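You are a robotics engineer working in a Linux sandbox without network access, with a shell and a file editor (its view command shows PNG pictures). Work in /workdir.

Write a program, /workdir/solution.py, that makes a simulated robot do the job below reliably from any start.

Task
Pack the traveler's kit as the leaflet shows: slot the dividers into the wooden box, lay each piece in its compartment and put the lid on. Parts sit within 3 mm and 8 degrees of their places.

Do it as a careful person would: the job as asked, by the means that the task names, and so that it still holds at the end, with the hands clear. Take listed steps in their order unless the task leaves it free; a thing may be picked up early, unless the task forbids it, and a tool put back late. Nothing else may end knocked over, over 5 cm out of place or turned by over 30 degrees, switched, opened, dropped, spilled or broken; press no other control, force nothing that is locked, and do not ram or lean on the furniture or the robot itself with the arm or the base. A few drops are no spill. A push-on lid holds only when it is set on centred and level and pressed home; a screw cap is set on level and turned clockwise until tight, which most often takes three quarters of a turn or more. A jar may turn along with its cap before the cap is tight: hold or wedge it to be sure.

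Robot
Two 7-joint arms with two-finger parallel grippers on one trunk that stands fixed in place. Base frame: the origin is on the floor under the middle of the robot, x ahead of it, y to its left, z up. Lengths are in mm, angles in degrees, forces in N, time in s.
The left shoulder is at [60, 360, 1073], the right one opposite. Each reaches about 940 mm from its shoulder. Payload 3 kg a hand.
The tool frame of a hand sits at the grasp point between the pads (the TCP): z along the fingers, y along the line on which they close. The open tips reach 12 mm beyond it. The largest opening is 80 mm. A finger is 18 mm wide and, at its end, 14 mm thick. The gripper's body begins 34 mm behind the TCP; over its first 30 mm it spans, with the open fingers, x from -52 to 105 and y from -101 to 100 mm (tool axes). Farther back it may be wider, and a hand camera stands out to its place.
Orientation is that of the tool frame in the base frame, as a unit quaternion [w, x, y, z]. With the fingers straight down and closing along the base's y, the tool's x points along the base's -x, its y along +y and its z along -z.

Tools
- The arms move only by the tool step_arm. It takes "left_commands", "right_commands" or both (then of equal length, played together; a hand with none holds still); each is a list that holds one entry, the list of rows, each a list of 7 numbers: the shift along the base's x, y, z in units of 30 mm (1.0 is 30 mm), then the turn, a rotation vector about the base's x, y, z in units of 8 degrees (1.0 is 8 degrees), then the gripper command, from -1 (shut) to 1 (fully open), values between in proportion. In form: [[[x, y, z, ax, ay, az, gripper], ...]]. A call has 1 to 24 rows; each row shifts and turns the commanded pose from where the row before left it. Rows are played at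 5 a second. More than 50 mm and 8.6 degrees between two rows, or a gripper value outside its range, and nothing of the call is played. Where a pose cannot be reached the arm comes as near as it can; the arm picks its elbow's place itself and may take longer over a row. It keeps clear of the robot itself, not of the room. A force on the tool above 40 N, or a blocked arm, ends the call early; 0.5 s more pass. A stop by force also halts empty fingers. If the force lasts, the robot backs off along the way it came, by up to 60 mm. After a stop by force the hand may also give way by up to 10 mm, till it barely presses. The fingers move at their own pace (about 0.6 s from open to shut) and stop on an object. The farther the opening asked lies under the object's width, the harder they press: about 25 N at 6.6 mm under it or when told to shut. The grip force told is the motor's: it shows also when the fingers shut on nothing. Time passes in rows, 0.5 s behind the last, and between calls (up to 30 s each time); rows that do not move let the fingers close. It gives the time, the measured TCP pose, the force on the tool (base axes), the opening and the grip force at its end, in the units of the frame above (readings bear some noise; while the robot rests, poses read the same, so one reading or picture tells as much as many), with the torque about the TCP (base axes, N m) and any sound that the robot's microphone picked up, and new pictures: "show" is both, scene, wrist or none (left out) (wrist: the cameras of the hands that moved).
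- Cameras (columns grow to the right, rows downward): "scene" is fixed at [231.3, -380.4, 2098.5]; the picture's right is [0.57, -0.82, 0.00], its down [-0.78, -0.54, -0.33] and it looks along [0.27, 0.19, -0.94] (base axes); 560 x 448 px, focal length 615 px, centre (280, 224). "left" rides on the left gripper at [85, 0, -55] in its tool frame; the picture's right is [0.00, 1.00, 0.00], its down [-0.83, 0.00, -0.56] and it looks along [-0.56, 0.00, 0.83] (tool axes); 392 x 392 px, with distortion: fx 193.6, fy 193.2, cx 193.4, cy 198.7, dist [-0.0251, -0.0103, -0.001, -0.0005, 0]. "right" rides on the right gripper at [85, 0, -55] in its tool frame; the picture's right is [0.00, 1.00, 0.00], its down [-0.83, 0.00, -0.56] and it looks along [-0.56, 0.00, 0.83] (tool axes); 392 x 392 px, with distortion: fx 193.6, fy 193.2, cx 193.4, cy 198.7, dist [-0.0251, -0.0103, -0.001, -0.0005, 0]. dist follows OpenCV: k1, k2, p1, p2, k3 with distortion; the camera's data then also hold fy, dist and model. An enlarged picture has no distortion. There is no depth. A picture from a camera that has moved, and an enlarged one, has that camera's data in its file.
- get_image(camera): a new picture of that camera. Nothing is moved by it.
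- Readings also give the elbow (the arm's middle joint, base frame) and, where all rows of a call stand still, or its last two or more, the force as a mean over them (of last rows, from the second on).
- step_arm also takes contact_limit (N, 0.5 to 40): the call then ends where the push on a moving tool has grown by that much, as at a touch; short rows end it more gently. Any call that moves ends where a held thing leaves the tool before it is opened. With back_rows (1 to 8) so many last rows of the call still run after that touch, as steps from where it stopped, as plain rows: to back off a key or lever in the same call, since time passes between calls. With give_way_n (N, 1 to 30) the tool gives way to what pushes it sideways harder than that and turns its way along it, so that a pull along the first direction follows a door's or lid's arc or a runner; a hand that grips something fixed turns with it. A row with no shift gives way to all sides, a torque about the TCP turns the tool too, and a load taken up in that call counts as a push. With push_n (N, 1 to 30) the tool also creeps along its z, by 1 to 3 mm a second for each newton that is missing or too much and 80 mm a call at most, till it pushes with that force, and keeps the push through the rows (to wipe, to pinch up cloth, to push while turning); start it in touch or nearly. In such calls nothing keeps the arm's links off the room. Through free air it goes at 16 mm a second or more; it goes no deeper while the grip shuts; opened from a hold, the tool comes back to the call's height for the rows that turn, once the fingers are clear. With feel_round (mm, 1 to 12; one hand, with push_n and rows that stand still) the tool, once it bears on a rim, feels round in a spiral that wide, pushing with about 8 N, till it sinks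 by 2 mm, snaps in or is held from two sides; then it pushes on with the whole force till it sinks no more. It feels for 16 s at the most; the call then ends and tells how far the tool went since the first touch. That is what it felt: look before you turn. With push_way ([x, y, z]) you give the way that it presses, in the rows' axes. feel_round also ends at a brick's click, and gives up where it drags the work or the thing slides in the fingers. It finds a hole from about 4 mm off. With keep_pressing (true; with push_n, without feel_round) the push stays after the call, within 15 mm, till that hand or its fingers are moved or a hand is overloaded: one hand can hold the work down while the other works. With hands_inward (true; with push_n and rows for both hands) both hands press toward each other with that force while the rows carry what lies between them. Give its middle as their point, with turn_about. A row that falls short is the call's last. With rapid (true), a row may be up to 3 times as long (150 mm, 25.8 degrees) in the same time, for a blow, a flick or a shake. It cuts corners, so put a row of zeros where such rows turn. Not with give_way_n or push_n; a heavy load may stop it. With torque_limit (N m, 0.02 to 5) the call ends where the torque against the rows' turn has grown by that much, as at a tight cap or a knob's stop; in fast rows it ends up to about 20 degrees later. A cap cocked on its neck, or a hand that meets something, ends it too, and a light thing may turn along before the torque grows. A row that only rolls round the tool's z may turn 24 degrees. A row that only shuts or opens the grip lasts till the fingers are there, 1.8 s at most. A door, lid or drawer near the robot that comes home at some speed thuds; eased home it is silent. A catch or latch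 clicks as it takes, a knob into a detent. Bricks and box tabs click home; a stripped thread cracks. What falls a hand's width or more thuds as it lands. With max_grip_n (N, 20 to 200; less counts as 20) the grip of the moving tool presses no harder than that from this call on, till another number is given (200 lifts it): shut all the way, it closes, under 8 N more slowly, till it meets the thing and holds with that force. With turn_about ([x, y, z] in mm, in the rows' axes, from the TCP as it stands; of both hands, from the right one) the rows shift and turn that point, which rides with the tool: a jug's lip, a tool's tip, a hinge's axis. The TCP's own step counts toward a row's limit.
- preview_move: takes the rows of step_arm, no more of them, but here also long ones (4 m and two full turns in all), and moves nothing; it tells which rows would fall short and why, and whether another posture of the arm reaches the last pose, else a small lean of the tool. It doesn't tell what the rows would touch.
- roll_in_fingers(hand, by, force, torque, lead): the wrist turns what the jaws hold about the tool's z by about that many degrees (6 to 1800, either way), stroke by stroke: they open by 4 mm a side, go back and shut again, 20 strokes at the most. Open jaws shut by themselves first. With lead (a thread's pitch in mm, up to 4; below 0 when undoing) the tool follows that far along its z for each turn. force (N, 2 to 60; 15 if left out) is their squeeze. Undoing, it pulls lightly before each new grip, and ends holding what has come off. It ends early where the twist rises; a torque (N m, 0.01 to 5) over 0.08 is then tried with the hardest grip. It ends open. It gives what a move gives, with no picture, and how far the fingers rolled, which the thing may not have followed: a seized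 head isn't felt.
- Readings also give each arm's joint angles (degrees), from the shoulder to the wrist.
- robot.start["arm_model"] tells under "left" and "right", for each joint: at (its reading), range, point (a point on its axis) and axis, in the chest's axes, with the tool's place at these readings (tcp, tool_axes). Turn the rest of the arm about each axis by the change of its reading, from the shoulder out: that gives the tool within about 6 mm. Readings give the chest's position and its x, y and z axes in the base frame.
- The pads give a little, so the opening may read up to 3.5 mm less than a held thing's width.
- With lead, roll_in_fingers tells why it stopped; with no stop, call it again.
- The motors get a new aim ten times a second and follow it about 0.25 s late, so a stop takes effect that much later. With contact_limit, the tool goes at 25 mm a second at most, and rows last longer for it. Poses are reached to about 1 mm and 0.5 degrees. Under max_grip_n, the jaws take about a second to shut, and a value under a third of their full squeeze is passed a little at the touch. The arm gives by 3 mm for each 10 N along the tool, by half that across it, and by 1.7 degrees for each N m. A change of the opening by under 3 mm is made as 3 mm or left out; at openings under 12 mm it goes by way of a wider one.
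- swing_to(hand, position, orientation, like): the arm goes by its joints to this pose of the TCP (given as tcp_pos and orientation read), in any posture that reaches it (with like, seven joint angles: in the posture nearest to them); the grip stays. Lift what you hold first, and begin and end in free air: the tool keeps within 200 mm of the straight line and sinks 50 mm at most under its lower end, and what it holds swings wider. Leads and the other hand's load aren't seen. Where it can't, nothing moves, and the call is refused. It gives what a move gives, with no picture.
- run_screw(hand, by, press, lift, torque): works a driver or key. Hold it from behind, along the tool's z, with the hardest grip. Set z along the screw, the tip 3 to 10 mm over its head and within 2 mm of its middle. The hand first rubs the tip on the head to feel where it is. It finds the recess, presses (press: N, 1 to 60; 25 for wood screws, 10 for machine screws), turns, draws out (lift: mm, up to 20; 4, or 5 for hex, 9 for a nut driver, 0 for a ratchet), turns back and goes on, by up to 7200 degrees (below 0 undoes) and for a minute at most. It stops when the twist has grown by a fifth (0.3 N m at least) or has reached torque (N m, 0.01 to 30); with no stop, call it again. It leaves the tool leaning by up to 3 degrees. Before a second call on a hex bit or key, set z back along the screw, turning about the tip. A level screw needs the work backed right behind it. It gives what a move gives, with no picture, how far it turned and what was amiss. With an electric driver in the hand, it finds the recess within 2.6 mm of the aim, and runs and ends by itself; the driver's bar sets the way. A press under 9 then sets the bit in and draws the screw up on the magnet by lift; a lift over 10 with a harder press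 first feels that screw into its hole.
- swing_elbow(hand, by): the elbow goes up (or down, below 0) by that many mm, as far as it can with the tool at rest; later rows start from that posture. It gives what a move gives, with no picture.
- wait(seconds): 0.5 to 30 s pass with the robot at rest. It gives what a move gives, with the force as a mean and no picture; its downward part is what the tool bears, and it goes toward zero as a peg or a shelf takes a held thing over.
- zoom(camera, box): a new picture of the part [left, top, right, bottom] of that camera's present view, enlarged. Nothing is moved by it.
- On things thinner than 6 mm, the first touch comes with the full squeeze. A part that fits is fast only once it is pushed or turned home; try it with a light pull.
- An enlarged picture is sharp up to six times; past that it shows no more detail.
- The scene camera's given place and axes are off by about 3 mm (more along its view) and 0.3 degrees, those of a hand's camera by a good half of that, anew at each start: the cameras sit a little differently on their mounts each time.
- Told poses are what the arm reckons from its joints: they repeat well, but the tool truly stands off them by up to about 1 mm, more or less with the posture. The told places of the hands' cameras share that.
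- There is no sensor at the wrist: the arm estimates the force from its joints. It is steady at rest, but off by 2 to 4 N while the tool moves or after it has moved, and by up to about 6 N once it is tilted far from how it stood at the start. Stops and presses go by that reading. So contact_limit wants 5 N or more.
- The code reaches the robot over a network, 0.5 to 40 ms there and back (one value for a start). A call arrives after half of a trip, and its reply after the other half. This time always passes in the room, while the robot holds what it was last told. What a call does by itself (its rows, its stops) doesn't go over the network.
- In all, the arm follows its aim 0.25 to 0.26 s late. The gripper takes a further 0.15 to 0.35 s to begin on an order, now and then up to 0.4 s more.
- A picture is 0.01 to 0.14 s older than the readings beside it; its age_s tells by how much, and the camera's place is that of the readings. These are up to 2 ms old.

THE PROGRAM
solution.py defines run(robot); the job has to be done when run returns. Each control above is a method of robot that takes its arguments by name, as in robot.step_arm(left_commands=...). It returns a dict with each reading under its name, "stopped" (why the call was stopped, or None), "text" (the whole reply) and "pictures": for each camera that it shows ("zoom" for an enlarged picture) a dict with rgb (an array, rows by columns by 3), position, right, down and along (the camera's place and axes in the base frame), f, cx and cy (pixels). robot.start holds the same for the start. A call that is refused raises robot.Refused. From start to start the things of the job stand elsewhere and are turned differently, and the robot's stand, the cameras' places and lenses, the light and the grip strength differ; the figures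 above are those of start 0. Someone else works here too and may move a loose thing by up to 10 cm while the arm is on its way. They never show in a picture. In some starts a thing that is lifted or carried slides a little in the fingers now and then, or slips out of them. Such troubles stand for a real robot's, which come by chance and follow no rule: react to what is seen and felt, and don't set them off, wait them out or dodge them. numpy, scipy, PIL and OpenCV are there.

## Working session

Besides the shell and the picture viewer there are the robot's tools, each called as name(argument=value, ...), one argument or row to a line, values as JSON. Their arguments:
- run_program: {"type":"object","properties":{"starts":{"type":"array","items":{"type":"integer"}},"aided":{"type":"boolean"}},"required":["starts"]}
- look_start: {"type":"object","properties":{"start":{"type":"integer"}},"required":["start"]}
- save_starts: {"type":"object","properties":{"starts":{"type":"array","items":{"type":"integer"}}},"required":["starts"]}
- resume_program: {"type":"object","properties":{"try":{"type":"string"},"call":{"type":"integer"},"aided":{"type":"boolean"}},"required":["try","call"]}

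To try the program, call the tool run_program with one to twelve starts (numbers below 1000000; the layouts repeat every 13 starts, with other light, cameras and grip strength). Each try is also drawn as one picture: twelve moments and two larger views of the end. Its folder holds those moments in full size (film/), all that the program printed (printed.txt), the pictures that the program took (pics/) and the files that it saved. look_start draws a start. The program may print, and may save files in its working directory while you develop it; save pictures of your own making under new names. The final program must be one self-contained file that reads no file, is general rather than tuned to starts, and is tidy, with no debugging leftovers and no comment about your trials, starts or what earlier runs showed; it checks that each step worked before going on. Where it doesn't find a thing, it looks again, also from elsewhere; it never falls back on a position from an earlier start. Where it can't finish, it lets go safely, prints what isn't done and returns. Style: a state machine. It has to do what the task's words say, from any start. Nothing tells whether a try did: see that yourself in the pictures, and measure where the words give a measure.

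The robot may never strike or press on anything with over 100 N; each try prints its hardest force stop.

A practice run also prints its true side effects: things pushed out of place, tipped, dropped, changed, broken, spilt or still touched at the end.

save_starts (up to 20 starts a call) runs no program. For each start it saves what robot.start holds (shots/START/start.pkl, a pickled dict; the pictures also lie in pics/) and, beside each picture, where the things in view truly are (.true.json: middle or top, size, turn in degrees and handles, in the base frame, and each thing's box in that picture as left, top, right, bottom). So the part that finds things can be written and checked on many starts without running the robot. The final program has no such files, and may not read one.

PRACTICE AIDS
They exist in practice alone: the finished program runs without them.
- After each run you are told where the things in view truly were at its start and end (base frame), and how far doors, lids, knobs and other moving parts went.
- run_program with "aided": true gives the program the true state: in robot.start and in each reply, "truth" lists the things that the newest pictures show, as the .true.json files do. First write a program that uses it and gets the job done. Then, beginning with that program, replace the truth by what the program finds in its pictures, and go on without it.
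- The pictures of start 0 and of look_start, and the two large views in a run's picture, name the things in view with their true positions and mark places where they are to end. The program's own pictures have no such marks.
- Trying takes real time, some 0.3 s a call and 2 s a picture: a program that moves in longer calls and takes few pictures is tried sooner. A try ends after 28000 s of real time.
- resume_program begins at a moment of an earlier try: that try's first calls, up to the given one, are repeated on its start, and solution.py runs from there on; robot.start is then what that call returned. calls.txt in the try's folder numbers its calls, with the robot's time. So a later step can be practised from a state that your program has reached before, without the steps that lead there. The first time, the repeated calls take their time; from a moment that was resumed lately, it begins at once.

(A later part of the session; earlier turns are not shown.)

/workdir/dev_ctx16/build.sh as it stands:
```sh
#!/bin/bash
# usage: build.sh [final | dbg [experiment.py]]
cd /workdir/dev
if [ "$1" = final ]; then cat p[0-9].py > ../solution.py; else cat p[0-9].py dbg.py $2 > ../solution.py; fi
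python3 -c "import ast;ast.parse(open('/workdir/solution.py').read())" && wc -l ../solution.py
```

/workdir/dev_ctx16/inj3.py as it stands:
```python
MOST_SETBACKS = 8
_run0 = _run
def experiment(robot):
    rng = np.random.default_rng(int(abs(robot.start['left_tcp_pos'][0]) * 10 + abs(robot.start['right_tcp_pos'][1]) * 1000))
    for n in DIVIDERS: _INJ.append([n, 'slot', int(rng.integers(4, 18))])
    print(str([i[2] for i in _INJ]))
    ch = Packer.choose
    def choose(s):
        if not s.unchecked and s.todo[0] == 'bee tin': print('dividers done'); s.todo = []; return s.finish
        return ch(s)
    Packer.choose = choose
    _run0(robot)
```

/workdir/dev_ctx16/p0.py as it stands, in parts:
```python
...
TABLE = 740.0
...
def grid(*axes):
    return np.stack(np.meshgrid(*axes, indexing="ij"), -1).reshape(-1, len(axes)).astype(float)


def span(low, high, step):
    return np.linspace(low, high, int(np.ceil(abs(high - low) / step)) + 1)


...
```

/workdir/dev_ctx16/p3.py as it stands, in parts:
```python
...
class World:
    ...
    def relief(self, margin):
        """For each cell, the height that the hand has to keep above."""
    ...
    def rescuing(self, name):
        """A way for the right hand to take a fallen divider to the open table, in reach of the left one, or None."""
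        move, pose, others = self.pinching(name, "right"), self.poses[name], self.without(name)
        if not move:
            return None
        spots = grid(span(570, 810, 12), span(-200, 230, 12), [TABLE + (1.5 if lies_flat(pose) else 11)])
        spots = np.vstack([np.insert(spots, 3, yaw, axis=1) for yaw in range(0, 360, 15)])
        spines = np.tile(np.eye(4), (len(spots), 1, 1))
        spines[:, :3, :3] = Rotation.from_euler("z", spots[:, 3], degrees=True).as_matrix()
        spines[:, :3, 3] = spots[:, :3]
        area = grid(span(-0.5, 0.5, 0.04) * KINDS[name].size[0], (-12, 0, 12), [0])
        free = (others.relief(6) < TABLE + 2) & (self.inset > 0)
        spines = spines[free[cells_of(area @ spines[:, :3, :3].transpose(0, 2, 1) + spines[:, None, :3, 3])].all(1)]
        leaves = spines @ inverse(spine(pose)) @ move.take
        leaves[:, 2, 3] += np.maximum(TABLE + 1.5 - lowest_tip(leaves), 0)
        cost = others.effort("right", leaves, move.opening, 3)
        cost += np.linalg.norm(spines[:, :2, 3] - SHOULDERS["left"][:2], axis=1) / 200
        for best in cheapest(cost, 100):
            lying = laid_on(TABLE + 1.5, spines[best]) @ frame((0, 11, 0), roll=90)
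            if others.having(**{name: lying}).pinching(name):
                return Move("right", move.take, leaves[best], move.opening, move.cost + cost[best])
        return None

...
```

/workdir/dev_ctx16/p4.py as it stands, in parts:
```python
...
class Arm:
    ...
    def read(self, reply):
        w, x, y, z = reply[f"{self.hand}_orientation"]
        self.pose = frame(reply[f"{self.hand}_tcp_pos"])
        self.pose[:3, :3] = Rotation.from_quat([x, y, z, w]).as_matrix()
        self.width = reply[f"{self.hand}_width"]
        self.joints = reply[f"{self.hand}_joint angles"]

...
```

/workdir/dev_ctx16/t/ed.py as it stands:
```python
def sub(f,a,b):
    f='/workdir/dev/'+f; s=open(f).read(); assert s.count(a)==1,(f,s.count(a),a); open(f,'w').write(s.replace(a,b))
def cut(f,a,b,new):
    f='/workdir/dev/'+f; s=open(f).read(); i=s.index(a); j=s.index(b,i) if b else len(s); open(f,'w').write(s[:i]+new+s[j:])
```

```bash
cd /workdir && python3 - <<'E'
exec(open('/workdir/dev/t/ed.py').read())
sub('p3.py',"spots = grid(span(570, 810, 12), span(-200, 230, 12),","spots = grid(span(582, 810, 12), span(-200, 208, 12),")
sub('p3.py',"free = (others.relief(6) < TABLE + 2) & (self.inset > 0)","free = (others.relief(6) < TABLE + 2) & (self.inset > 10)")
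E
dev/build.sh dbg inj3.py; cat dev/dbg.py | head -90
```

```text
2552 ../solution.py


# ======== development logging ========
import pickle, traceback, time as _time
_LOG = {'pics': [], 'fits': []}
_NOW = {'truth': None, 't': 0}
_f = open('log.txt', 'w')
def _p(*a):
    print('%6.1f' % _NOW['t'], *a, file=_f, flush=True)
_TN = {'box':'keepsake box','lid':'keepsake box lid','divider rest':'divider rest','key rest':'key rest','long divider':'long divider','first short divider':'short divider','second short divider':'short divider','bee tin':'bee seal tin','tree tin':'tree seal tin','teal tape':'teal washi tape','stamp box':'postage stamp box','pink tickets':'pink ticket bundle','manila tags':'manila tag bundle','red tape':'red washi tape','key':'little brass key'}
_OUT = []
_INJ = []
def print(*a, file=None, flush=False):
    import builtins
    if file is None:
        _p('>>', *a); _OUT.append(('%.0f ' % _NOW['t'] if 'Setb' in str(a[0]) else '') + ' '.join(map(str, a))[:110])
    else: builtins.print(*a, file=file, flush=flush)
class _Spy:
    def __init__(s, r): s.r = r; s.start = r.start; s.Refused = r.Refused; s.n = 0
    def __getattr__(s, k):
        def call(**kw):
            P = _NOW.get('P')
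            if k == 'step_arm' and P is not None and P.held is not None and _INJ and P.name == _INJ[0][0] and _NOW['state'] == _INJ[0][1]:
                _INJ[0][2] -= len(kw[P.arm.hand + '_commands'][0])
                if _INJ[0][2] <= 0:
                    h = P.arm.hand + '_commands'; rows = kw[h][0]; rows = rows[:max(len(rows) + _INJ[0][2], 1)]
                    _p('INJECT', _INJ.pop(0)); w = P.arm.width
                    s.r.step_arm(**{h: [rows + [[0] * 6 + [(w + 9) / 40 - 1]] * 3]})
                    rep = s.r.step_arm(**{h: [[[0] * 6 + [-1]] * 3]}); s.n += 2
                    rep['stopped'] = 'the held thing left the tool'; _NOW['t'] = rep['t']
                    return rep
            try: rep = getattr(s.r, k)(**kw); s.n += 1
            except s.Refused as e: _p('REFUSED', k, e); raise
            _NOW['t'] = rep.get('t', _NOW['t'])
            if rep.get('truth'): _NOW['truth'] = rep['truth']
            if k not in ('zoom', 'preview_move', 'wait'):
                h = kw.get('hand') or ('left' if 'left_commands' in kw else 'right')
                rows = kw.get(h + '_commands', [[]])[0]
                w, x, y, z = rep[h + '_orientation']; R = Rotation.from_quat([x, y, z, w]).as_matrix()
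                _p(f"#{s.n} {k[:5]} {h[0]} n{len(rows)}", rep[h + '_tcp_pos'], 'yaw %.1f lean %.1f' % (np.degrees(np.arctan2(-R[0, 1], R[1, 1])), lean_of(R)), 'w', rep[h + '_width'], 'F', rep[h + '_ft_force'], 'q', np.round([*rep[h + '_joint angles'], rep[h + '_elbow'][1]]).astype(int).tolist(), {a: b for a, b in kw.items() if 'commands' not in a and a not in ('hand', 'position', 'orientation', 'like')} or '', rep['stopped'] or ('SHORT ' + rep['text'].split('as the arm can')[1][:90] if 'out of reach' in rep['text'] else ''), [l for l in rep['text'].split('\n') if 'sound' in l or 'heard' in l] or '')
            return rep
        return call
_vi = View.__init__
def _vinit(s, picture, tool, opening, mount, cast):
    _vi(s, picture, tool, opening, mount, cast); s.id = len(_LOG['pics'])
    d = {k: v for k, v in picture.items() if k != 'rgb'}
    d.update(png=cv2.imencode('.png', picture['rgb'])[1], tcp=tool[:3, 3].copy(), R=tool[:3, :3].copy(), w=opening, truth=_NOW['truth'], t=_NOW['t'], cast=cast)
    _LOG['pics'].append(d)
View.__init__ = _vinit
_fit = fit
_QUIET = [0]
def _tr(name, pose, views):
    c = apply(pose, (0, 0, KINDS[name].size[2] / 2))
    L = [t for t in (_LOG['pics'][views[-1].id]['truth'] or []) if t['name'] == _TN.get(name) and 'size' in t]
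    if not L: return ''
    t = min(L, key=lambda t: np.linalg.norm(c - t['centre']))
    return 'err %s %.1f tilt %s' % (np.round(c - t['centre'], 1), wrap(yaw_of(pose) - t['yaw']), t['tilt'])
def _rec(kind, views, name, pose, out, q, a, k):
    _LOG['fits'].append(dict(kind=kind, name=name, views=[v.id for v in views], mount=views[0].mount.copy(), init=pose, out=out, q=q, a=a, k=k))
    d = inverse(pose) @ out
    _p(f"  {kind}{len(_LOG['fits'])-1} {name} v{[v.id for v in views]} q{q:.2f}", np.round(out[:3, 3], 1), '%.1f/%.1f' % (yaw_of(out), lean_of(out)), 'moved', np.round(d[:3, 3], 1), '%.1f' % yaw_of(d), _tr(name, out, views))
def fit(views, name, pose, *a, **k):
    out, q = _fit(views, name, pose, *a, **k)
    if not _QUIET[0]: _rec('fit', views, name, pose, out, q, a, k)
    return out, q
_fh = fit_held
def fit_held(views, name, tool, held, *a, **k):
    out, q = _fh(views, name, tool, held, *a, **k)
    _rec('held', views, name, tool @ held, tool @ out, q, a, k)
    _LOG['fits'][-1].update(tool=tool, held=held)
    d = out @ inverse(held); _p('     slip xyz', np.round(d[:3, 3], 1), 'pitch %.1f' % rotation_vector(d[:3, :3])[1])
    return out, q
_identify = identify
def identify(views, name, pose, *a, **k):
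    _QUIET[0] += 1
    try: out, q = _identify(views, name, pose, *a, **k)
    finally: _QUIET[0] -= 1
    _rec('ident', views, name, pose, out, q, a, k)
    return out, q
_fd = Packer.find_dividers
def _find(s, *a, **k):
    _QUIET[0] += 1
    try: r = _fd(s, *a, **k)
    finally: _QUIET[0] -= 1
    _p('  dividers', {n[:5]: np.round([*p[:2, 3], yaw_of(p)]).tolist() for n, p in r.items()}); return r
Packer.find_dividers = _find
_rum = rummage
def rummage(views, name, start, *a):
    _QUIET[0] += 1
    try: tries = _rum(views, name, start, *a)
```

run_program(
  starts=[309,310,314,315,316,317],
)

```text
start 309: the program ran to its end; ended at 666 s after 439 calls; force stops 0; side effects: none; picture: runs/066_start309/film.png
truly, at the start (base frame, mm): keepsake box middle [822.0, -175.0, 760.0], turned -94.0 degrees; long divider middle [681.0, 100.0, 755.0], turned -98.0 degrees; short divider middle [613.0, 109.0, 755.0], turned -98.0 degrees; short divider middle [647.0, 104.0, 755.0], turned -98.0 degrees; bee seal tin middle [896.0, -469.0, 748.0], turned 110.0 degrees; tree seal tin middle [586.0, -432.0, 748.0], turned -15.0 degrees; teal washi tape middle [693.0, -348.0, 747.0], turned 130.0 degrees; postage stamp box middle [684.0, -201.0, 748.0], turned -83.0 degrees; pink ticket bundle middle [707.0, -427.0, 748.0], turned 46.0 degrees; manila tag bundle middle [858.0, -379.0, 747.0], turned 159.0 degrees; red washi tape middle [698.0, -513.0, 747.0], turned 148.0 degrees; little brass key middle [594.0, -101.0, 753.0], turned -77.0 degrees; keepsake box lid middle [826.0, 84.0, 756.0], turned -89.0 degrees; divider rest middle [647.0, 104.0, 746.0], turned -98.0 degrees; teal box inner wall middle [735.0, 277.0, 741.0], turned to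 -0.0 degrees (shut 90.0, open 0.0); teal box left front ear middle [607.0, 337.0, 741.0], turned to -0.0 degrees (shut 90.0, open 0.0)
truly, at the end (base frame, mm): keepsake box middle [713.0, -166.0, 760.0], turned -94.0 degrees; long divider middle [713.0, -165.0, 756.0], turned -94.0 degrees; short divider middle [712.0, -190.0, 756.0], turned 176.0 degrees; short divider middle [716.0, -121.0, 756.0], turned 176.0 degrees; bee seal tin middle [896.0, -469.0, 748.0], turned 110.0 degrees; tree seal tin middle [586.0, -432.0, 748.0], turned -15.0 degrees; teal washi tape middle [693.0, -348.0, 747.0], turned 130.0 degrees; postage stamp box middle [800.0, -451.0, 748.0], turned -105.0 degrees; pink ticket bundle middle [707.0, -427.0, 748.0], turned 46.0 degrees; manila tag bundle middle [858.0, -379.0, 747.0], turned 159.0 degrees; red washi tape middle [698.0, -513.0, 747.0], turned 148.0 degrees; little brass key middle [594.0, -101.0, 753.0], turned -77.0 degrees; keepsake box lid middle [826.0, 84.0, 756.0], turned -89.0 degrees; teal box left side middle [606.0, 439.0, 741.0], turned to 0.0 degrees (shut 90.0, open 0.0); teal box left front ear middle [607.0, 337.0, 741.0], turned to -0.0 degrees (shut 90.0, open 0.0); teal box left back ear middle [607.0, 540.0, 741.0], turned to 0.0 degrees (shut 90.0, open 0.0)
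truly, parts that move: teal box inner wall turns from 90 (shut) to 0 (open) degrees: -0 at the start, -0 to -0 on the way, -0 at the end; teal box left front ear turns from 90 (shut) to 0 (open) degrees: -0 at the start, -0 to -0 on the way, -0 at the end; teal box left side turns from 90 (shut) to 0 (open) degrees: 0 at the start, 0 to 0 on the way, 0 at the end; teal box left back ear turns from 90 (shut) to 0 (open) degrees: 0 at the start, 0 to 0 on the way, 0 at the end; teal box wall top turns from 90 (shut) to 0 (open) degrees: -0 at the start, -0 to -0 on the way, -0 at the end
[8, 16, 5]
155 Setback: the held thing slipped out of the fingers.
lon side 0.5 q0.98
312 Setback: the held thing slipped out of the fingers.
390 Setback: the first short divider is wedged in the box.
fir side 0.5 q0.99
548 Setback: the held thing slipped out of the fingers.
sec side 0.4 q0.97
dividers done
pics 89 cpu 167

start 310: the program ran to its end; ended at 1113 s after 644 calls; force stops 0; side effects: none; picture: runs/066_start310/film.png
truly, at the start (base frame, mm): keepsake box middle [800.0, -153.0, 760.0], turned 43.0 degrees; long divider middle [637.0, 121.0, 755.0], turned -89.0 degrees; short divider middle [569.0, 120.0, 755.0], turned -89.0 degrees; short divider middle [603.0, 120.0, 755.0], turned -89.0 degrees; bee seal tin middle [570.0, -193.0, 748.0], turned -122.0 degrees; tree seal tin middle [805.0, -473.0, 748.0], turned 10.0 degrees; teal washi tape middle [684.0, -462.0, 747.0], turned -25.0 degrees; postage stamp box middle [651.0, -357.0, 748.0], turned 68.0 degrees; pink ticket bundle middle [609.0, -70.0, 748.0], turned 13.0 degrees; manila tag bundle middle [883.0, -423.0, 747.0], turned 5.0 degrees; red washi tape middle [842.0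, -347.0, 747.0], turned -36.0 degrees; little brass key middle [631.0, -161.0, 753.0], turned -90.0 degrees; keepsake box lid middle [810.0, 127.0, 756.0], turned -96.0 degrees; divider rest middle [603.0, 120.0, 746.0], turned -89.0 degrees; key rest middle [630.0, -160.0, 745.0], turned -90.0 degrees; teal box left front ear middle [607.0, 387.0, 741.0], turned to -0.0 degrees (shut 90.0, open 0.0)
truly, at the end (base frame, mm): keepsake box middle [755.0, -178.0, 760.0], turned 78.0 degrees; long divider middle [755.0, -177.0, 756.0], turned 78.0 degrees; short divider middle [753.0, -187.0, 769.0], turned 180.0 degrees; short divider middle [746.0, -222.0, 756.0], turned 168.0 degrees; bee seal tin middle [570.0, -193.0, 748.0], turned -122.0 degrees; tree seal tin middle [805.0, -473.0, 748.0], turned 10.0 degrees; teal washi tape middle [684.0, -462.0, 747.0], turned -25.0 degrees; postage stamp box middle [651.0, -357.0, 748.0], turned 68.0 degrees; pink ticket bundle middle [609.0, -70.0, 748.0], turned 13.0 degrees; manila tag bundle middle [883.0, -423.0, 747.0], turned 5.0 degrees; red washi tape middle [842.0, -347.0, 747.0], turned -36.0 degrees; little brass key middle [631.0, -161.0, 753.0], turned -90.0 degrees; keepsake box lid middle [810.0, 127.0, 756.0], turned -96.0 degrees; teal box left front ear middle [607.0, 387.0, 741.0], turned to -0.0 degrees (shut 90.0, open 0.0); teal box left side middle [606.0, 489.0, 741.0], turned to 0.0 degrees (shut 90.0, open 0.0); key rest middle [630.0, -160.0, 745.0], turned -90.0 degrees
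truly, parts that move: teal box left front ear turns from 90 (shut) to 0 (open) degrees: -0 at the start, -0 to -0 on the way, -0 at the end; teal box left side turns from 90 (shut) to 0 (open) degrees: 0 at the start, 0 to 0 on the way, 0 at the end; teal box left back ear turns from 90 (shut) to 0 (open) degrees: 0 at the start, 0 to 0 on the way, 0 at the end; teal box inner wall turns from 90 (shut) to 0 (open) degrees: -0 at the start, -0 to -0 on the way, -0 at the end; teal box wall top turns from 90 (shut) to 0 (open) degrees: -0 at the start, -0 to -0 on the way, -0 at the end
[6, 17, 8]
78 Setback: the fingers did not get the box's wall.
159 Setback: the held thing slipped out of the fingers.
282 Setback: the held thing slipped out of the fingers.
lon side 0.6 q0.98
460 Setback: the held thing slipped out of the fingers.
fir side 0.7 q1.00
608 Setback: the held thing slipped out of the fingers.
702 Setback: it found no way there; nothing moved.
826 Setback: no way to take the second short divider over was found.
952 Setback: no way to take the second short divider over was found.
1083 Setback: no way to take the second short divider over was found.
Not done: second short divider, bee tin, tree tin, teal tape, stamp box, pink tickets, manila tags, red tape, 
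pics 107 cpu 296

start 314: the program ran to its end; ended at 988 s after 619 calls; force stops 0; side effects: none; picture: runs/066_start314/film.png
truly, at the start (base frame, mm): keepsake box middle [824.0, -139.0, 760.0], turned -89.0 degrees; long divider middle [657.0, 49.0, 755.0], turned -89.0 degrees; short divider middle [589.0, 48.0, 755.0], turned -89.0 degrees; short divider middle [623.0, 49.0, 755.0], turned -89.0 degrees; bee seal tin middle [709.0, -136.0, 748.0], turned -69.0 degrees; tree seal tin middle [594.0, -492.0, 748.0], turned -32.0 degrees; teal washi tape middle [810.0, -453.0, 747.0], turned 35.0 degrees; postage stamp box middle [596.0, -247.0, 748.0], turned 171.0 degrees; pink ticket bundle middle [643.0, -368.0, 748.0], turned -115.0 degrees; manila tag bundle middle [781.0, -342.0, 747.0], turned -58.0 degrees; red washi tape middle [852.0, -318.0, 747.0], turned -6.0 degrees; little brass key middle [587.0, -153.0, 753.0], turned -98.0 degrees; keepsake box lid middle [786.0, 132.0, 756.0], turned -102.0 degrees; divider rest middle [623.0, 49.0, 746.0], turned -89.0 degrees; key rest middle [586.0, -152.0, 745.0], turned -98.0 degrees; teal box left front ear middle [607.0, 387.0, 741.0], turned to -0.0 degrees (shut 90.0, open 0.0)
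truly, at the end (base frame, mm): keepsake box middle [753.0, -140.0, 760.0], turned -90.0 degrees; long divider middle [753.0, -140.0, 756.0], turned -90.0 degrees; short divider middle [753.0, -164.0, 756.0], turned -180.0 degrees; short divider middle [752.0, -95.0, 756.0], turned -180.0 degrees; bee seal tin middle [722.0, -402.0, 748.0], turned -92.0 degrees; tree seal tin middle [594.0, -492.0, 748.0], turned -32.0 degrees; teal washi tape middle [810.0, -453.0, 747.0], turned 35.0 degrees; postage stamp box middle [596.0, -247.0, 748.0], turned 171.0 degrees; pink ticket bundle middle [643.0, -368.0, 748.0], turned -115.0 degrees; manila tag bundle middle [781.0, -342.0, 747.0], turned -58.0 degrees; red washi tape middle [852.0, -318.0, 747.0], turned -6.0 degrees; little brass key middle [587.0, -153.0, 753.0], turned -98.0 degrees; keepsake box lid middle [786.0, 132.0, 756.0], turned -102.0 degrees; key rest middle [586.0, -152.0, 745.0], turned -98.0 degrees; teal box left front ear middle [607.0, 387.0, 741.0], turned to -0.0 degrees (shut 90.0, open 0.0); teal box left side middle [606.0, 489.0, 741.0], turned to 0.0 degrees (shut 90.0, open 0.0)
truly, parts that move: teal box left front ear turns from 90 (shut) to 0 (open) degrees: -0 at the start, -0 to -0 on the way, -0 at the end; teal box left side turns from 90 (shut) to 0 (open) degrees: 0 at the start, 0 to 0 on the way, 0 at the end; teal box left back ear turns from 90 (shut) to 0 (open) degrees: 0 at the start, 0 to 0 on the way, 0 at the end; teal box inner wall turns from 90 (shut) to 0 (open) degrees: -0 at the start, -0 to -0 on the way, -0 at the end; teal box wall top turns from 90 (shut) to 0 (open) degrees: -0 at the start, -0 to -0 on the way, -0 at the end
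[12, 9, 10]
155 Setback: the held thing slipped out of the fingers.
lon side 0.2 q0.98
308 Setback: the held thing slipped out of the fingers.
490 Setback: no way to take the first short divider over was found.
fir side 0.4 q0.97
725 Setback: the held thing slipped out of the fingers.
sec side 0.3 q0.97
dividers done
pics 105 cpu 217

start 315: the program ran to its end; ended at 711 s after 451 calls; force stops 0; side effects: none; picture: runs/066_start315/film.png
truly, at the start (base frame, mm): keepsake box middle [775.0, -130.0, 760.0], turned -90.0 degrees; long divider middle [667.0, 100.0, 755.0], turned -83.0 degrees; short divider middle [600.0, 92.0, 755.0], turned -83.0 degrees; short divider middle [634.0, 96.0, 755.0], turned -83.0 degrees; bee seal tin middle [902.0, -206.0, 748.0], turned -170.0 degrees; tree seal tin middle [643.0, -263.0, 748.0], turned -152.0 degrees; teal washi tape middle [916.0, -462.0, 747.0], turned -75.0 degrees; postage stamp box middle [790.0, -375.0, 748.0], turned -126.0 degrees; pink ticket bundle middle [647.0, -409.0, 748.0], turned -55.0 degrees; manila tag bundle middle [857.0, -303.0, 747.0], turned 94.0 degrees; red washi tape middle [778.0, -442.0, 747.0], turned 156.0 degrees; little brass key middle [605.0, -123.0, 753.0], turned -56.0 degrees; keepsake box lid middle [799.0, 139.0, 756.0], turned -89.0 degrees; divider rest middle [634.0, 96.0, 746.0], turned -83.0 degrees; key rest middle [604.0, -123.0, 745.0], turned -56.0 degrees; teal box inner wall middle [735.0, 327.0, 741.0], turned to -0.0 degrees (shut 90.0, open 0.0)
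truly, at the end (base frame, mm): keepsake box middle [753.0, -139.0, 760.0], turned -85.0 degrees; long divider middle [753.0, -138.0, 756.0], turned -85.0 degrees; short divider middle [755.0, -162.0, 756.0], turned -175.0 degrees; short divider middle [749.0, -93.0, 756.0], turned -175.0 degrees; bee seal tin middle [902.0, -206.0, 748.0], turned -170.0 degrees; tree seal tin middle [643.0, -263.0, 748.0], turned -152.0 degrees; teal washi tape middle [916.0, -462.0, 747.0], turned -75.0 degrees; postage stamp box middle [790.0, -375.0, 748.0], turned -126.0 degrees; pink ticket bundle middle [647.0, -409.0, 748.0], turned -55.0 degrees; manila tag bundle middle [857.0, -303.0, 747.0], turned 94.0 degrees; red washi tape middle [778.0, -442.0, 747.0], turned 156.0 degrees; little brass key middle [605.0, -123.0, 753.0], turned -56.0 degrees; keepsake box lid middle [799.0, 139.0, 756.0], turned -89.0 degrees; teal box left front ear middle [607.0, 387.0, 741.0], turned to -0.0 degrees (shut 90.0, open 0.0); teal box left side middle [606.0, 489.0, 741.0], turned to 0.0 degrees (shut 90.0, open 0.0); key rest middle [604.0, -123.0, 745.0], turned -56.0 degrees
truly, parts that move: teal box inner wall turns from 90 (shut) to 0 (open) degrees: -0 at the start, -0 to -0 on the way, -0 at the end; teal box left front ear turns from 90 (shut) to 0 (open) degrees: -0 at the start, -0 to -0 on the way, -0 at the end; teal box left side turns from 90 (shut) to 0 (open) degrees: 0 at the start, 0 to 0 on the way, 0 at the end; teal box front wall turns from 90 (shut) to 0 (open) degrees: -0 at the start, -0 to -0 on the way, -0 at the end; teal box wall top turns from 90 (shut) to 0 (open) degrees: -0 at the start, -0 to -0 on the way, -0 at the end
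[8, 15, 7]
119 Setback: the held thing slipped out of the fingers.
lon side 0.6 q0.98
279 Setback: the held thing slipped out of the fingers.
fir side 0.4 q0.96
424 Setback: the held thing slipped out of the fingers.
sec side 0.5 q0.98
dividers done
pics 84 cpu 172

start 316: the program ran to its end; ended at 915 s after 564 calls; force stops 1, the hardest at 40 N; side effects: none; picture: runs/066_start316/film.png
truly, at the start (base frame, mm): keepsake box middle [740.0, -222.0, 760.0], turned -91.0 degrees; long divider middle [683.0, 70.0, 755.0], turned -88.0 degrees; short divider middle [615.0, 68.0, 755.0], turned -88.0 degrees; short divider middle [649.0, 69.0, 755.0], turned -88.0 degrees; bee seal tin middle [881.0, -251.0, 748.0], turned 26.0 degrees; tree seal tin middle [606.0, -402.0, 748.0], turned -94.0 degrees; teal washi tape middle [809.0, -517.0, 747.0], turned 174.0 degrees; postage stamp box middle [644.0, -583.0, 748.0], turned 174.0 degrees; pink ticket bundle middle [856.0, -423.0, 748.0], turned 136.0 degrees; manila tag bundle middle [683.0, -411.0, 747.0], turned 3.0 degrees; red washi tape middle [780.0, -452.0, 747.0], turned 159.0 degrees; little brass key middle [609.0, -237.0, 753.0], turned -112.0 degrees; keepsake box lid middle [823.0, 61.0, 756.0], turned -94.0 degrees; divider rest middle [649.0, 69.0, 746.0], turned -88.0 degrees; key rest middle [609.0, -235.0, 745.0], turned -112.0 degrees; teal box left front ear middle [607.0, 287.0, 741.0], turned to -0.0 degrees (shut 90.0, open 0.0)
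truly, at the end (base frame, mm): keepsake box middle [742.0, -223.0, 760.0], turned -91.0 degrees; long divider middle [742.0, -224.0, 756.0], turned -91.0 degrees; short divider middle [742.0, -248.0, 756.0], turned -1.0 degrees; short divider middle [743.0, -178.0, 756.0], turned 179.0 degrees; bee seal tin middle [881.0, -251.0, 748.0], turned 26.0 degrees; tree seal tin middle [606.0, -402.0, 748.0], turned -94.0 degrees; teal washi tape middle [809.0, -517.0, 747.0], turned 174.0 degrees; postage stamp box middle [644.0, -583.0, 748.0], turned 174.0 degrees; pink ticket bundle middle [856.0, -423.0, 748.0], turned 136.0 degrees; manila tag bundle middle [683.0, -411.0, 747.0], turned 3.0 degrees; red washi tape middle [780.0, -452.0, 747.0], turned 159.0 degrees; little brass key middle [609.0, -237.0, 753.0], turned -112.0 degrees; keepsake box lid middle [823.0, 61.0, 756.0], turned -94.0 degrees; key rest middle [609.0, -235.0, 745.0], turned -112.0 degrees; teal box left side middle [607.0, 385.0, 741.0], turned to 0.0 degrees (shut 90.0, open 0.0); teal box left back ear middle [607.0, 487.0, 741.0], turned to 0.1 degrees (shut 90.0, open 0.0)
truly, parts that move: teal box left front ear turns from 90 (shut) to 0 (open) degrees: -0 at the start, -0 to -0 on the way, -0 at the end; teal box left side turns from 90 (shut) to 0 (open) degrees: 0 at the start, 0 to 0 on the way, 0 at the end; teal box left back ear turns from 90 (shut) to 0 (open) degrees: 0 at the start, 0 to 0.1 on the way, 0.1 at the end; teal box inner wall turns from 90 (shut) to 0 (open) degrees: -0 at the start, -0 to 0.2 on the way, 0.2 at the end; teal box wall top turns from 90 (shut) to 0 (open) degrees: -0 at the start, -0.1 to -0 on the way, -0.1 at the end; teal box front wall turns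 from 90 (shut) to 0 (open) degrees: -0 at the start, -0.2 to -0 on the way, -0.1 at the end
[10, 9, 11]
93 Setback: the held thing slipped out of the fingers.
lon side 0.4 q0.97
246 Setback: the held thing slipped out of the fingers.
fir side 0.2 q0.95
551 Setback: the held thing slipped out of the fingers.
743 Setback: the fingers found no second short divider.
sec side 0.2 q0.97
dividers done
pics 100 cpu 235

start 317: the program ran to its end; ended at 777 s after 499 calls; force stops 0; side effects: none; picture: runs/066_start317/film.png
truly, at the start (base frame, mm): keepsake box middle [750.0, -150.0, 760.0], turned -93.0 degrees; long divider middle [688.0, 114.0, 755.0], turned -78.0 degrees; short divider middle [621.0, 100.0, 755.0], turned -78.0 degrees; short divider middle [654.0, 107.0, 755.0], turned -78.0 degrees; bee seal tin middle [882.0, -303.0, 748.0], turned -91.0 degrees; tree seal tin middle [715.0, -486.0, 748.0], turned -117.0 degrees; teal washi tape middle [647.0, -407.0, 747.0], turned -81.0 degrees; postage stamp box middle [867.0, -479.0, 748.0], turned 154.0 degrees; pink ticket bundle middle [629.0, -330.0, 748.0], turned 179.0 degrees; manila tag bundle middle [741.0, -406.0, 747.0], turned 152.0 degrees; red washi tape middle [727.0, -328.0, 747.0], turned 53.0 degrees; little brass key middle [593.0, -64.0, 753.0], turned -63.0 degrees; keepsake box lid middle [820.0, 151.0, 756.0], turned -90.0 degrees; divider rest middle [654.0, 107.0, 746.0], turned -78.0 degrees; teal box left front ear middle [607.0, 387.0, 741.0], turned to -0.0 degrees (shut 90.0, open 0.0); key rest middle [591.0, -63.0, 745.0], turned -63.0 degrees
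truly, at the end (base frame, mm): keepsake box middle [751.0, -150.0, 760.0], turned -93.0 degrees; long divider middle [751.0, -150.0, 756.0], turned -93.0 degrees; short divider middle [753.0, -105.0, 756.0], turned 177.0 degrees; short divider middle [750.0, -174.0, 756.0], turned -3.0 degrees; bee seal tin middle [882.0, -303.0, 748.0], turned -91.0 degrees; tree seal tin middle [715.0, -486.0, 748.0], turned -117.0 degrees; teal washi tape middle [647.0, -407.0, 747.0], turned -81.0 degrees; postage stamp box middle [867.0, -479.0, 748.0], turned 154.0 degrees; pink ticket bundle middle [629.0, -330.0, 748.0], turned 179.0 degrees; manila tag bundle middle [741.0, -406.0, 747.0], turned 152.0 degrees; red washi tape middle [727.0, -328.0, 747.0], turned 53.0 degrees; little brass key middle [593.0, -64.0, 753.0], turned -63.0 degrees; keepsake box lid middle [820.0, 151.0, 756.0], turned -90.0 degrees; teal box left front ear middle [607.0, 387.0, 741.0], turned to -0.0 degrees (shut 90.0, open 0.0); teal box left side middle [606.0, 489.0, 741.0], turned to 0.0 degrees (shut 90.0, open 0.0); teal box left back ear middle [607.0, 590.0, 741.0], turned to 0.0 degrees (shut 90.0, open 0.0)
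truly, parts that move: teal box left front ear turns from 90 (shut) to 0 (open) degrees: -0 at the start, -0 to -0 on the way, -0 at the end; teal box left side turns from 90 (shut) to 0 (open) degrees: 0 at the start, 0 to 0 on the way, 0 at the end; teal box left back ear turns from 90 (shut) to 0 (open) degrees: 0 at the start, 0 to 0 on the way, 0 at the end; teal box inner wall turns from 90 (shut) to 0 (open) degrees: -0 at the start, -0 to -0 on the way, -0 at the end
[10, 11, 15]
91 Setback: the held thing slipped out of the fingers.
lon side 0.3 q0.97
245 Setback: the held thing slipped out of the fingers.
fir side 0.4 q0.99
657 Setback: the held thing slipped out of the fingers.
sec side 0.6 q0.97
dividers done
pics 95 cpu 196
```

```bash
cd /workdir && cat dev/t/lg.sh; W=150 dev/t/lg.sh 066_start310 600 830 q | head -70
```

```text
#!/bin/bash
# lg.sh RUN t0 t1 [q] : log lines within the times
f=$(ls -d /workdir/runs/$1* | head -1)/log.txt
awk -v a=$2 -v b=$3 '$1+0>=a && $1+0<=b' $f | sed -e 's/step_ //; s/ \+/ /g; s/\[ /[/g; s/{.contact_limit.: \([0-9]*\)}/cl\1/; s/stopped in row/STOP/' | if [ "$4" = q ]; then sed 's/ F \[[^]]*\]//'; elif [ "$4" = v ]; then grep -v '#'; else sed 's/ q \[[^]]*\]//'; fi | cut -c1-${W:-150}
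 600.5 #377 r n13 [751.9, -295.4, 803.1] yaw -11.7 lean 0.2 w 2.2 q [13, 46, -9, 91, 10, 43, 12, -309] cl12 STOP 12 (right hand): the force on the too
 601.8 #378 r n4 [752.0, -295.4, 803.1] yaw -11.7 lean 0.2 w 2.2 q [13, 46, -9, 91, 10, 43, 12, -309] cl12 STOP 3 (right hand): the force on the tool 
 601.8 STATE slot second short divider
 602.7 #379 r n2 [751.0, -296.0, 828.9] yaw -11.7 lean 0.1 w 2.2 q [13, 43, -9, 92, 9, 45, 12, -310] 
 603.4 #380 r n1 [751.1, -295.8, 830.2] yaw -11.7 lean 0.2 w 2.2 q [13, 43, -9, 92, 9, 46, 12, -310] 
 603.4 INJECT ['second short divider', 'slot', -3]
 607.5 SETBACK the held thing slipped out of the fingers
 607.5 >> Setback: the held thing slipped out of the fingers.
 607.5 STATE recover second short divider
 608.6 #383 r n3 [783.2, -197.4, 830.5] yaw 5.6 lean 0.3 w 0.0 q [16, 52, -5, 76, 5, 53, 5, -283] 
 610.1 #384 r n3 [783.2, -197.4, 830.5] yaw 5.6 lean 0.3 w 16.0 q [16, 52, -5, 76, 5, 53, 5, -283] 
 610.8 #385 r n1 [783.2, -197.4, 830.5] yaw 5.6 lean 0.3 w 16.0 q [16, 52, -5, 76, 5, 53, 5, -283] 
 611.5 #386 r n1 [783.2, -197.4, 830.5] yaw 5.6 lean 0.3 w 16.0 q [16, 52, -5, 76, 5, 53, 5, -283] 
 611.5 STATE survey second short divider
 613.8 #387 r n8 [782.9, -197.5, 1085.3] yaw 5.6 lean 0.2 w 80.1 q [16, 38, -5, 61, 3, 81, 6, -296] 
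 616.4 #388 r n10 [568.3, 36.7, 1084.2] yaw 38.0 lean 0.4 w 80.1 q [32, 16, 7, 95, -2, 68, 2, -263] 
 617.4 #389 swing r n0 [567.9, 37.0, 1085.2] yaw 37.9 lean 0.3 w 80.1 q [44, 17, -6, 94, 2, 69, -1, -250] 
 620.6 #392 r n8 [673.4, -161.3, 1085.3] yaw 18.1 lean 0.3 w 80.1 q [30, 17, -14, 94, 5, 69, -3, -293] 
 623.6 #395 r n6 [705.2, -348.5, 1085.2] yaw -1.8 lean 0.3 w 80.1 q [22, 18, -24, 94, 8, 70, -2, -328] 
 624.9 #396 swing r n0 [705.1, -348.2, 1085.2] yaw -1.8 lean 0.3 w 80.1 q [4, 17, -4, 94, 1, 69, 2, -353] 
 625.8 #397 r n2 [705.0, -382.0, 1084.8] yaw -1.8 lean 0.2 w 80.1 q [2, 17, -5, 94, 1, 69, -1, -360] 
 626.8 fit156 box v[71, 72, 73] q0.91 [755.9 -178.9 739.9] 78.4/0.0 moved [-0.9 -0.2 -0.1] 3.4 
 626.8 fit157 lid v[71, 72, 73] q0.99 [810.1 126.5 740. ] 84.4/0.0 moved [-0.3 -0.1 0. ] -0.0 
 626.8 fit158 divider rest v[71, 72, 73] q0.67 [600.4 120.1 740. ] 90.7/0.0 moved [-0.1 -0.1 0. ] 0.2 
 626.8 fit159 pink tickets v[71, 72, 73] q0.84 [609.1 -70.5 740. ] 12.8/0.0 moved [0.1 -0.2 0. ] -0.1 
 626.8 fit160 stamp box v[71, 72, 73] q0.68 [650.5 -358.4 740. ] 68.5/0.0 moved [-0.1 -0.2 0. ] -0.1 
 626.8 fit161 teal tape v[71, 72, 73] q0.87 [684.2 -463.2 740. ] 0.0/0.0 moved [0.3 0.1 0. ] 0.0 
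 626.8 fit162 red tape v[71, 72, 73] q0.69 [843.3 -348.1 740. ] 0.0/0.0 moved [0.2 -0.3 0. ] 0.0 
 626.8 fit163 tree tin v[71, 72, 73] q0.74 [805. -473.9 740. ] 0.0/0.0 moved [0.2 -0.2 0. ] 0.0 
 626.8 fit164 manila tags v[71, 72, 73] q0.94 [882.9 -422.5 740. ] 4.9/0.0 moved [0.2 -0. 0. ] -0.0 
 626.8 fit165 key rest v[71, 72, 73] q0.81 [630.2 -160.8 740. ] 89.2/0.0 moved [-0.2 -0.1 0. ] 0.1 
 626.8 fit166 bee tin v[71, 72, 73] q0.38 [569.1 -193.9 740. ] 0.0/0.0 moved [0.2 -0.5 0. ] 0.0 
 626.8 fit167 bee tin v[71, 72, 73] q0.39 [569.1 -193.9 740. ] 0.0/0.0 moved [-0.9 0.1 0. ] 0.0 
 626.8 fit168 bee tin v[71, 72, 73] q0.20 [531.9 356.5 740. ] 0.0/0.0 moved [-4.1 -3.5 0. ] 0.0 
 626.8 dividers {'secon': [601.0, 147.0, -179.0]}
 631.1 #400 r n6 [812.4, -236.9, 1085.0] yaw 9.2 lean 0.2 w 80.1 q [9, 47, 0, 46, 0, 87, 0, -314] 
 632.6 #401 r n5 [812.5, -237.2, 930.3] yaw 9.2 lean 0.1 w 80.1 q [9, 48, 0, 66, 0, 65, 0, -314] 
 634.8 #404 r n3 [799.0, -143.0, 930.4] yaw 16.3 lean 0.1 w 80.1 q [15, 50, 2, 63, -2, 67, 1, -281] 
 635.8 #405 swing r n0 [798.2, -142.7, 930.1] yaw 16.3 lean 0.3 w 80.1 q [21, 51, -8, 62, 7, 68, -3, -263] 
 636.9 rummage169 second short divider v[74, 75] q0.96 [753.9 -199.7 767.6] 179.9/83.9 moved [-10.2 0.6 27.6] 174.2 
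 636.9 honed170 second short divider v[74, 75] q0.98 [754. -199.6 768.5] 179.8/88.7 moved [0. 0.8 0.2] -0.1 
 656.3 #408 r n2 [754.1, -119.7, 929.1] yaw 18.8 lean 0.2 w 80.1 q [25, 42, -8, 78, 6, 60, -3, -257] 
 659.1 #411 r n6 [753.4, -279.6, 930.7] yaw 6.8 lean 0.2 w 80.1 q [16, 35, -11, 90, 8, 56, -5, -308] 
 660.1 honed171 second short divider v[76, 77] q0.76 [754. -199.6 770. ] -0.2/86.5 moved [0.1 1.5 0.1] -179.9 
 660.1 STATE choose second short divider
 672.6 #414 r n4 [797.8, -189.8, 930.0] yaw 13.1 lean 0.0 w 80.1 q [18, 47, -8, 68, 7, 65, -3, -280] 
 673.3 #415 r n1 [798.0, -189.5, 911.0] yaw 13.0 lean 0.2 w 80.1 q [18, 48, -8, 69, 7, 63, -3, -280] 
 674.3 fit172 second short divider v[78] q0.99 [753.9 -199.5 768.5] 179.8/88.7 moved [0.1 -0. 0.1] -0.0 
 674.3 STATE plan_packing second short divider
 675.7 #418 r n4 [797.7, -190.6, 1020.1] yaw 13.0 lean 0.2 w 80.1 q [18, 43, -8, 62, 6, 75, -3, -286] 
 679.2 #419 r n11 [480.3, -339.7, 1020.3] yaw 0.1 lean 0.2 w 80.1 q [18, -19, -15, 146, -6, 52, 7, -388] 
 679.2 STATE fetch second short divider
 681.9 #420 l n11 [567.7, 120.8, 1050.6] yaw 0.1 lean 11.8 w 40.0 q [16, -1, 11, 126, -7, 44, 31, 325] 
 682.7 #421 swing l n0 [567.5, 121.0, 1050.3] yaw -0.0 lean 11.9 w 40.0 q [16, -1, 11, 127, -7, 44, 31, 326] 
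 685.5 #422 l n11 [703.5, -186.5, 1049.6] yaw -0.1 lean 23.4 w 40.0 q [40, 56, 7, 41, -24, 67, 50, 152] 
 686.2 #423 l n1 [703.8, -186.5, 1049.7] yaw -0.1 lean 23.5 w 40.0 q [40, 56, 7, 41, -24, 67, 50, 153] 
 688.3 #424 l n7 [705.4, -188.1, 830.4] yaw -0.2 lean 23.5 w 40.0 q [41, 69, 4, 48, -26, 47, 57, 144] 
 689.3 fit173 second short divider v[79] q0.96 [753.9 -199. 768.5] 179.8/88.7 moved [0. 0. 0.6] 0.0 
 690.3 #427 l n2 [705.7, -188.3, 803.3] yaw -0.1 lean 23.5 w 31.1 q [41, 73, 3, 45, -26, 46, 57, 142] 
 692.0 #428 l n6 [705.6, -187.7, 784.8] yaw -0.2 lean 23.5 w 31.1 q [41, 76, 3, 43, -26, 46, 57, 142] cl10 
 692.9 #429 l n1 [705.6, -187.6, 784.8] yaw -0.1 lean 23.5 w 20.7 q [41, 76, 3, 43, -26, 46, 57, 142] 
 694.2 #430 l n4 [706.0, -187.6, 800.1] yaw -0.1 lean 23.5 w 20.7 q [41, 74, 3, 45, -26, 46, 57, 142] 
 695.4 #431 l n3 [705.9, -187.8, 844.5] yaw -0.1 lean 23.5 w 20.7 q [41, 68, 3, 50, -26, 48, 56, 145] 
 695.4 STATE hand_over second short divider
 697.7 #432 l n9 [705.8, -187.2, 1009.4] yaw -0.1 lean 23.5 w 20.7 q [41, 56, 5, 46, -22, 62, 51, 153] 
 701.0 #433 l n13 [599.3, 29.7, 1010.1] yaw -59.8 lean 0.2 w 20.7 q [9, 19, 24, 104, -9, 59, -22, 298] 
 702.5 #434 swing l n0 [600.0, 30.7, 1010.1] yaw -60.0 lean 0.0 w 20.7 q [36, 18, -5, 104, 2, 58, -30, 263] 
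 702.5 REFUSED swing_to it found no way there; nothing moved
 702.5 >> Setback: it found no way there; nothing moved.
 702.5 STATE recover second short divider
```

```bash
cd /workdir && grep -n "force\|STATE\|>>\|==" runs/066_start316/log.txt | grep -v "contact_limit" | cut -c1-170 | sed -n 1,200p | awk -F: '{print}' | tail -42
```

```text
273: 337.3 STATE survey first short divider
307: 395.0 STATE choose first short divider
311: 407.4 STATE plan_packing first short divider
317: 415.4 STATE fetch first short divider
325: 426.4 STATE hand_over first short divider
349: 468.9 STATE level first short divider
363: 489.8 STATE slot first short divider
384: 508.9 STATE choose first short divider
385: 508.9 STATE verify_divider first short divider
395: 514.3 >> fir side 0.2 q0.95
396: 514.3 STATE choose first short divider
401: 520.1 STATE plan_packing second short divider
402: 520.1 STATE fetch second short divider
411: 531.0 STATE level second short divider
418: 543.1 STATE slot second short divider
431: 550.8 >> Setback: the held thing slipped out of the fingers.
432: 550.8 STATE recover second short divider
437: 554.8 STATE survey second short divider
466: 604.1 STATE choose second short divider
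470: 618.2 STATE plan_packing second short divider
471: 618.2 STATE plan_clearing second short divider
472: 618.2 STATE fetch second short divider
484: 629.4 STATE stage second short divider
493: 643.4 STATE survey second short divider
528: 710.4 STATE choose second short divider
532: 724.6 STATE plan_packing second short divider
538: 732.6 STATE fetch second short divider
546: 743.0 >> Setback: the fingers found no second short divider.
547: 743.0 STATE recover second short divider
550: 747.1 STATE survey second short divider
585: 803.5 STATE choose second short divider
589: 816.2 STATE plan_packing second short divider
595: 823.7 STATE fetch second short divider
602: 834.5 #507 step_ l n1 [617.5, 166.1, 752.8] yaw -4.7 lean 1.0 w 23.9 F [0.6, 0.4, -0.1] q [20, 38, 0, 115, 1, 27, 14, 273]  stopped in row 1 (left hand): the force o
604: 835.9 STATE hand_over second short divider
626: 872.4 STATE level second short divider
637: 886.5 STATE slot second short divider
658: 905.3 STATE choose second short divider
659: 905.3 STATE verify_divider second short divider
669: 910.5 >> sec side 0.2 q0.97
670: 910.5 >> dividers done
671: 910.5 STATE finish second short divider
```

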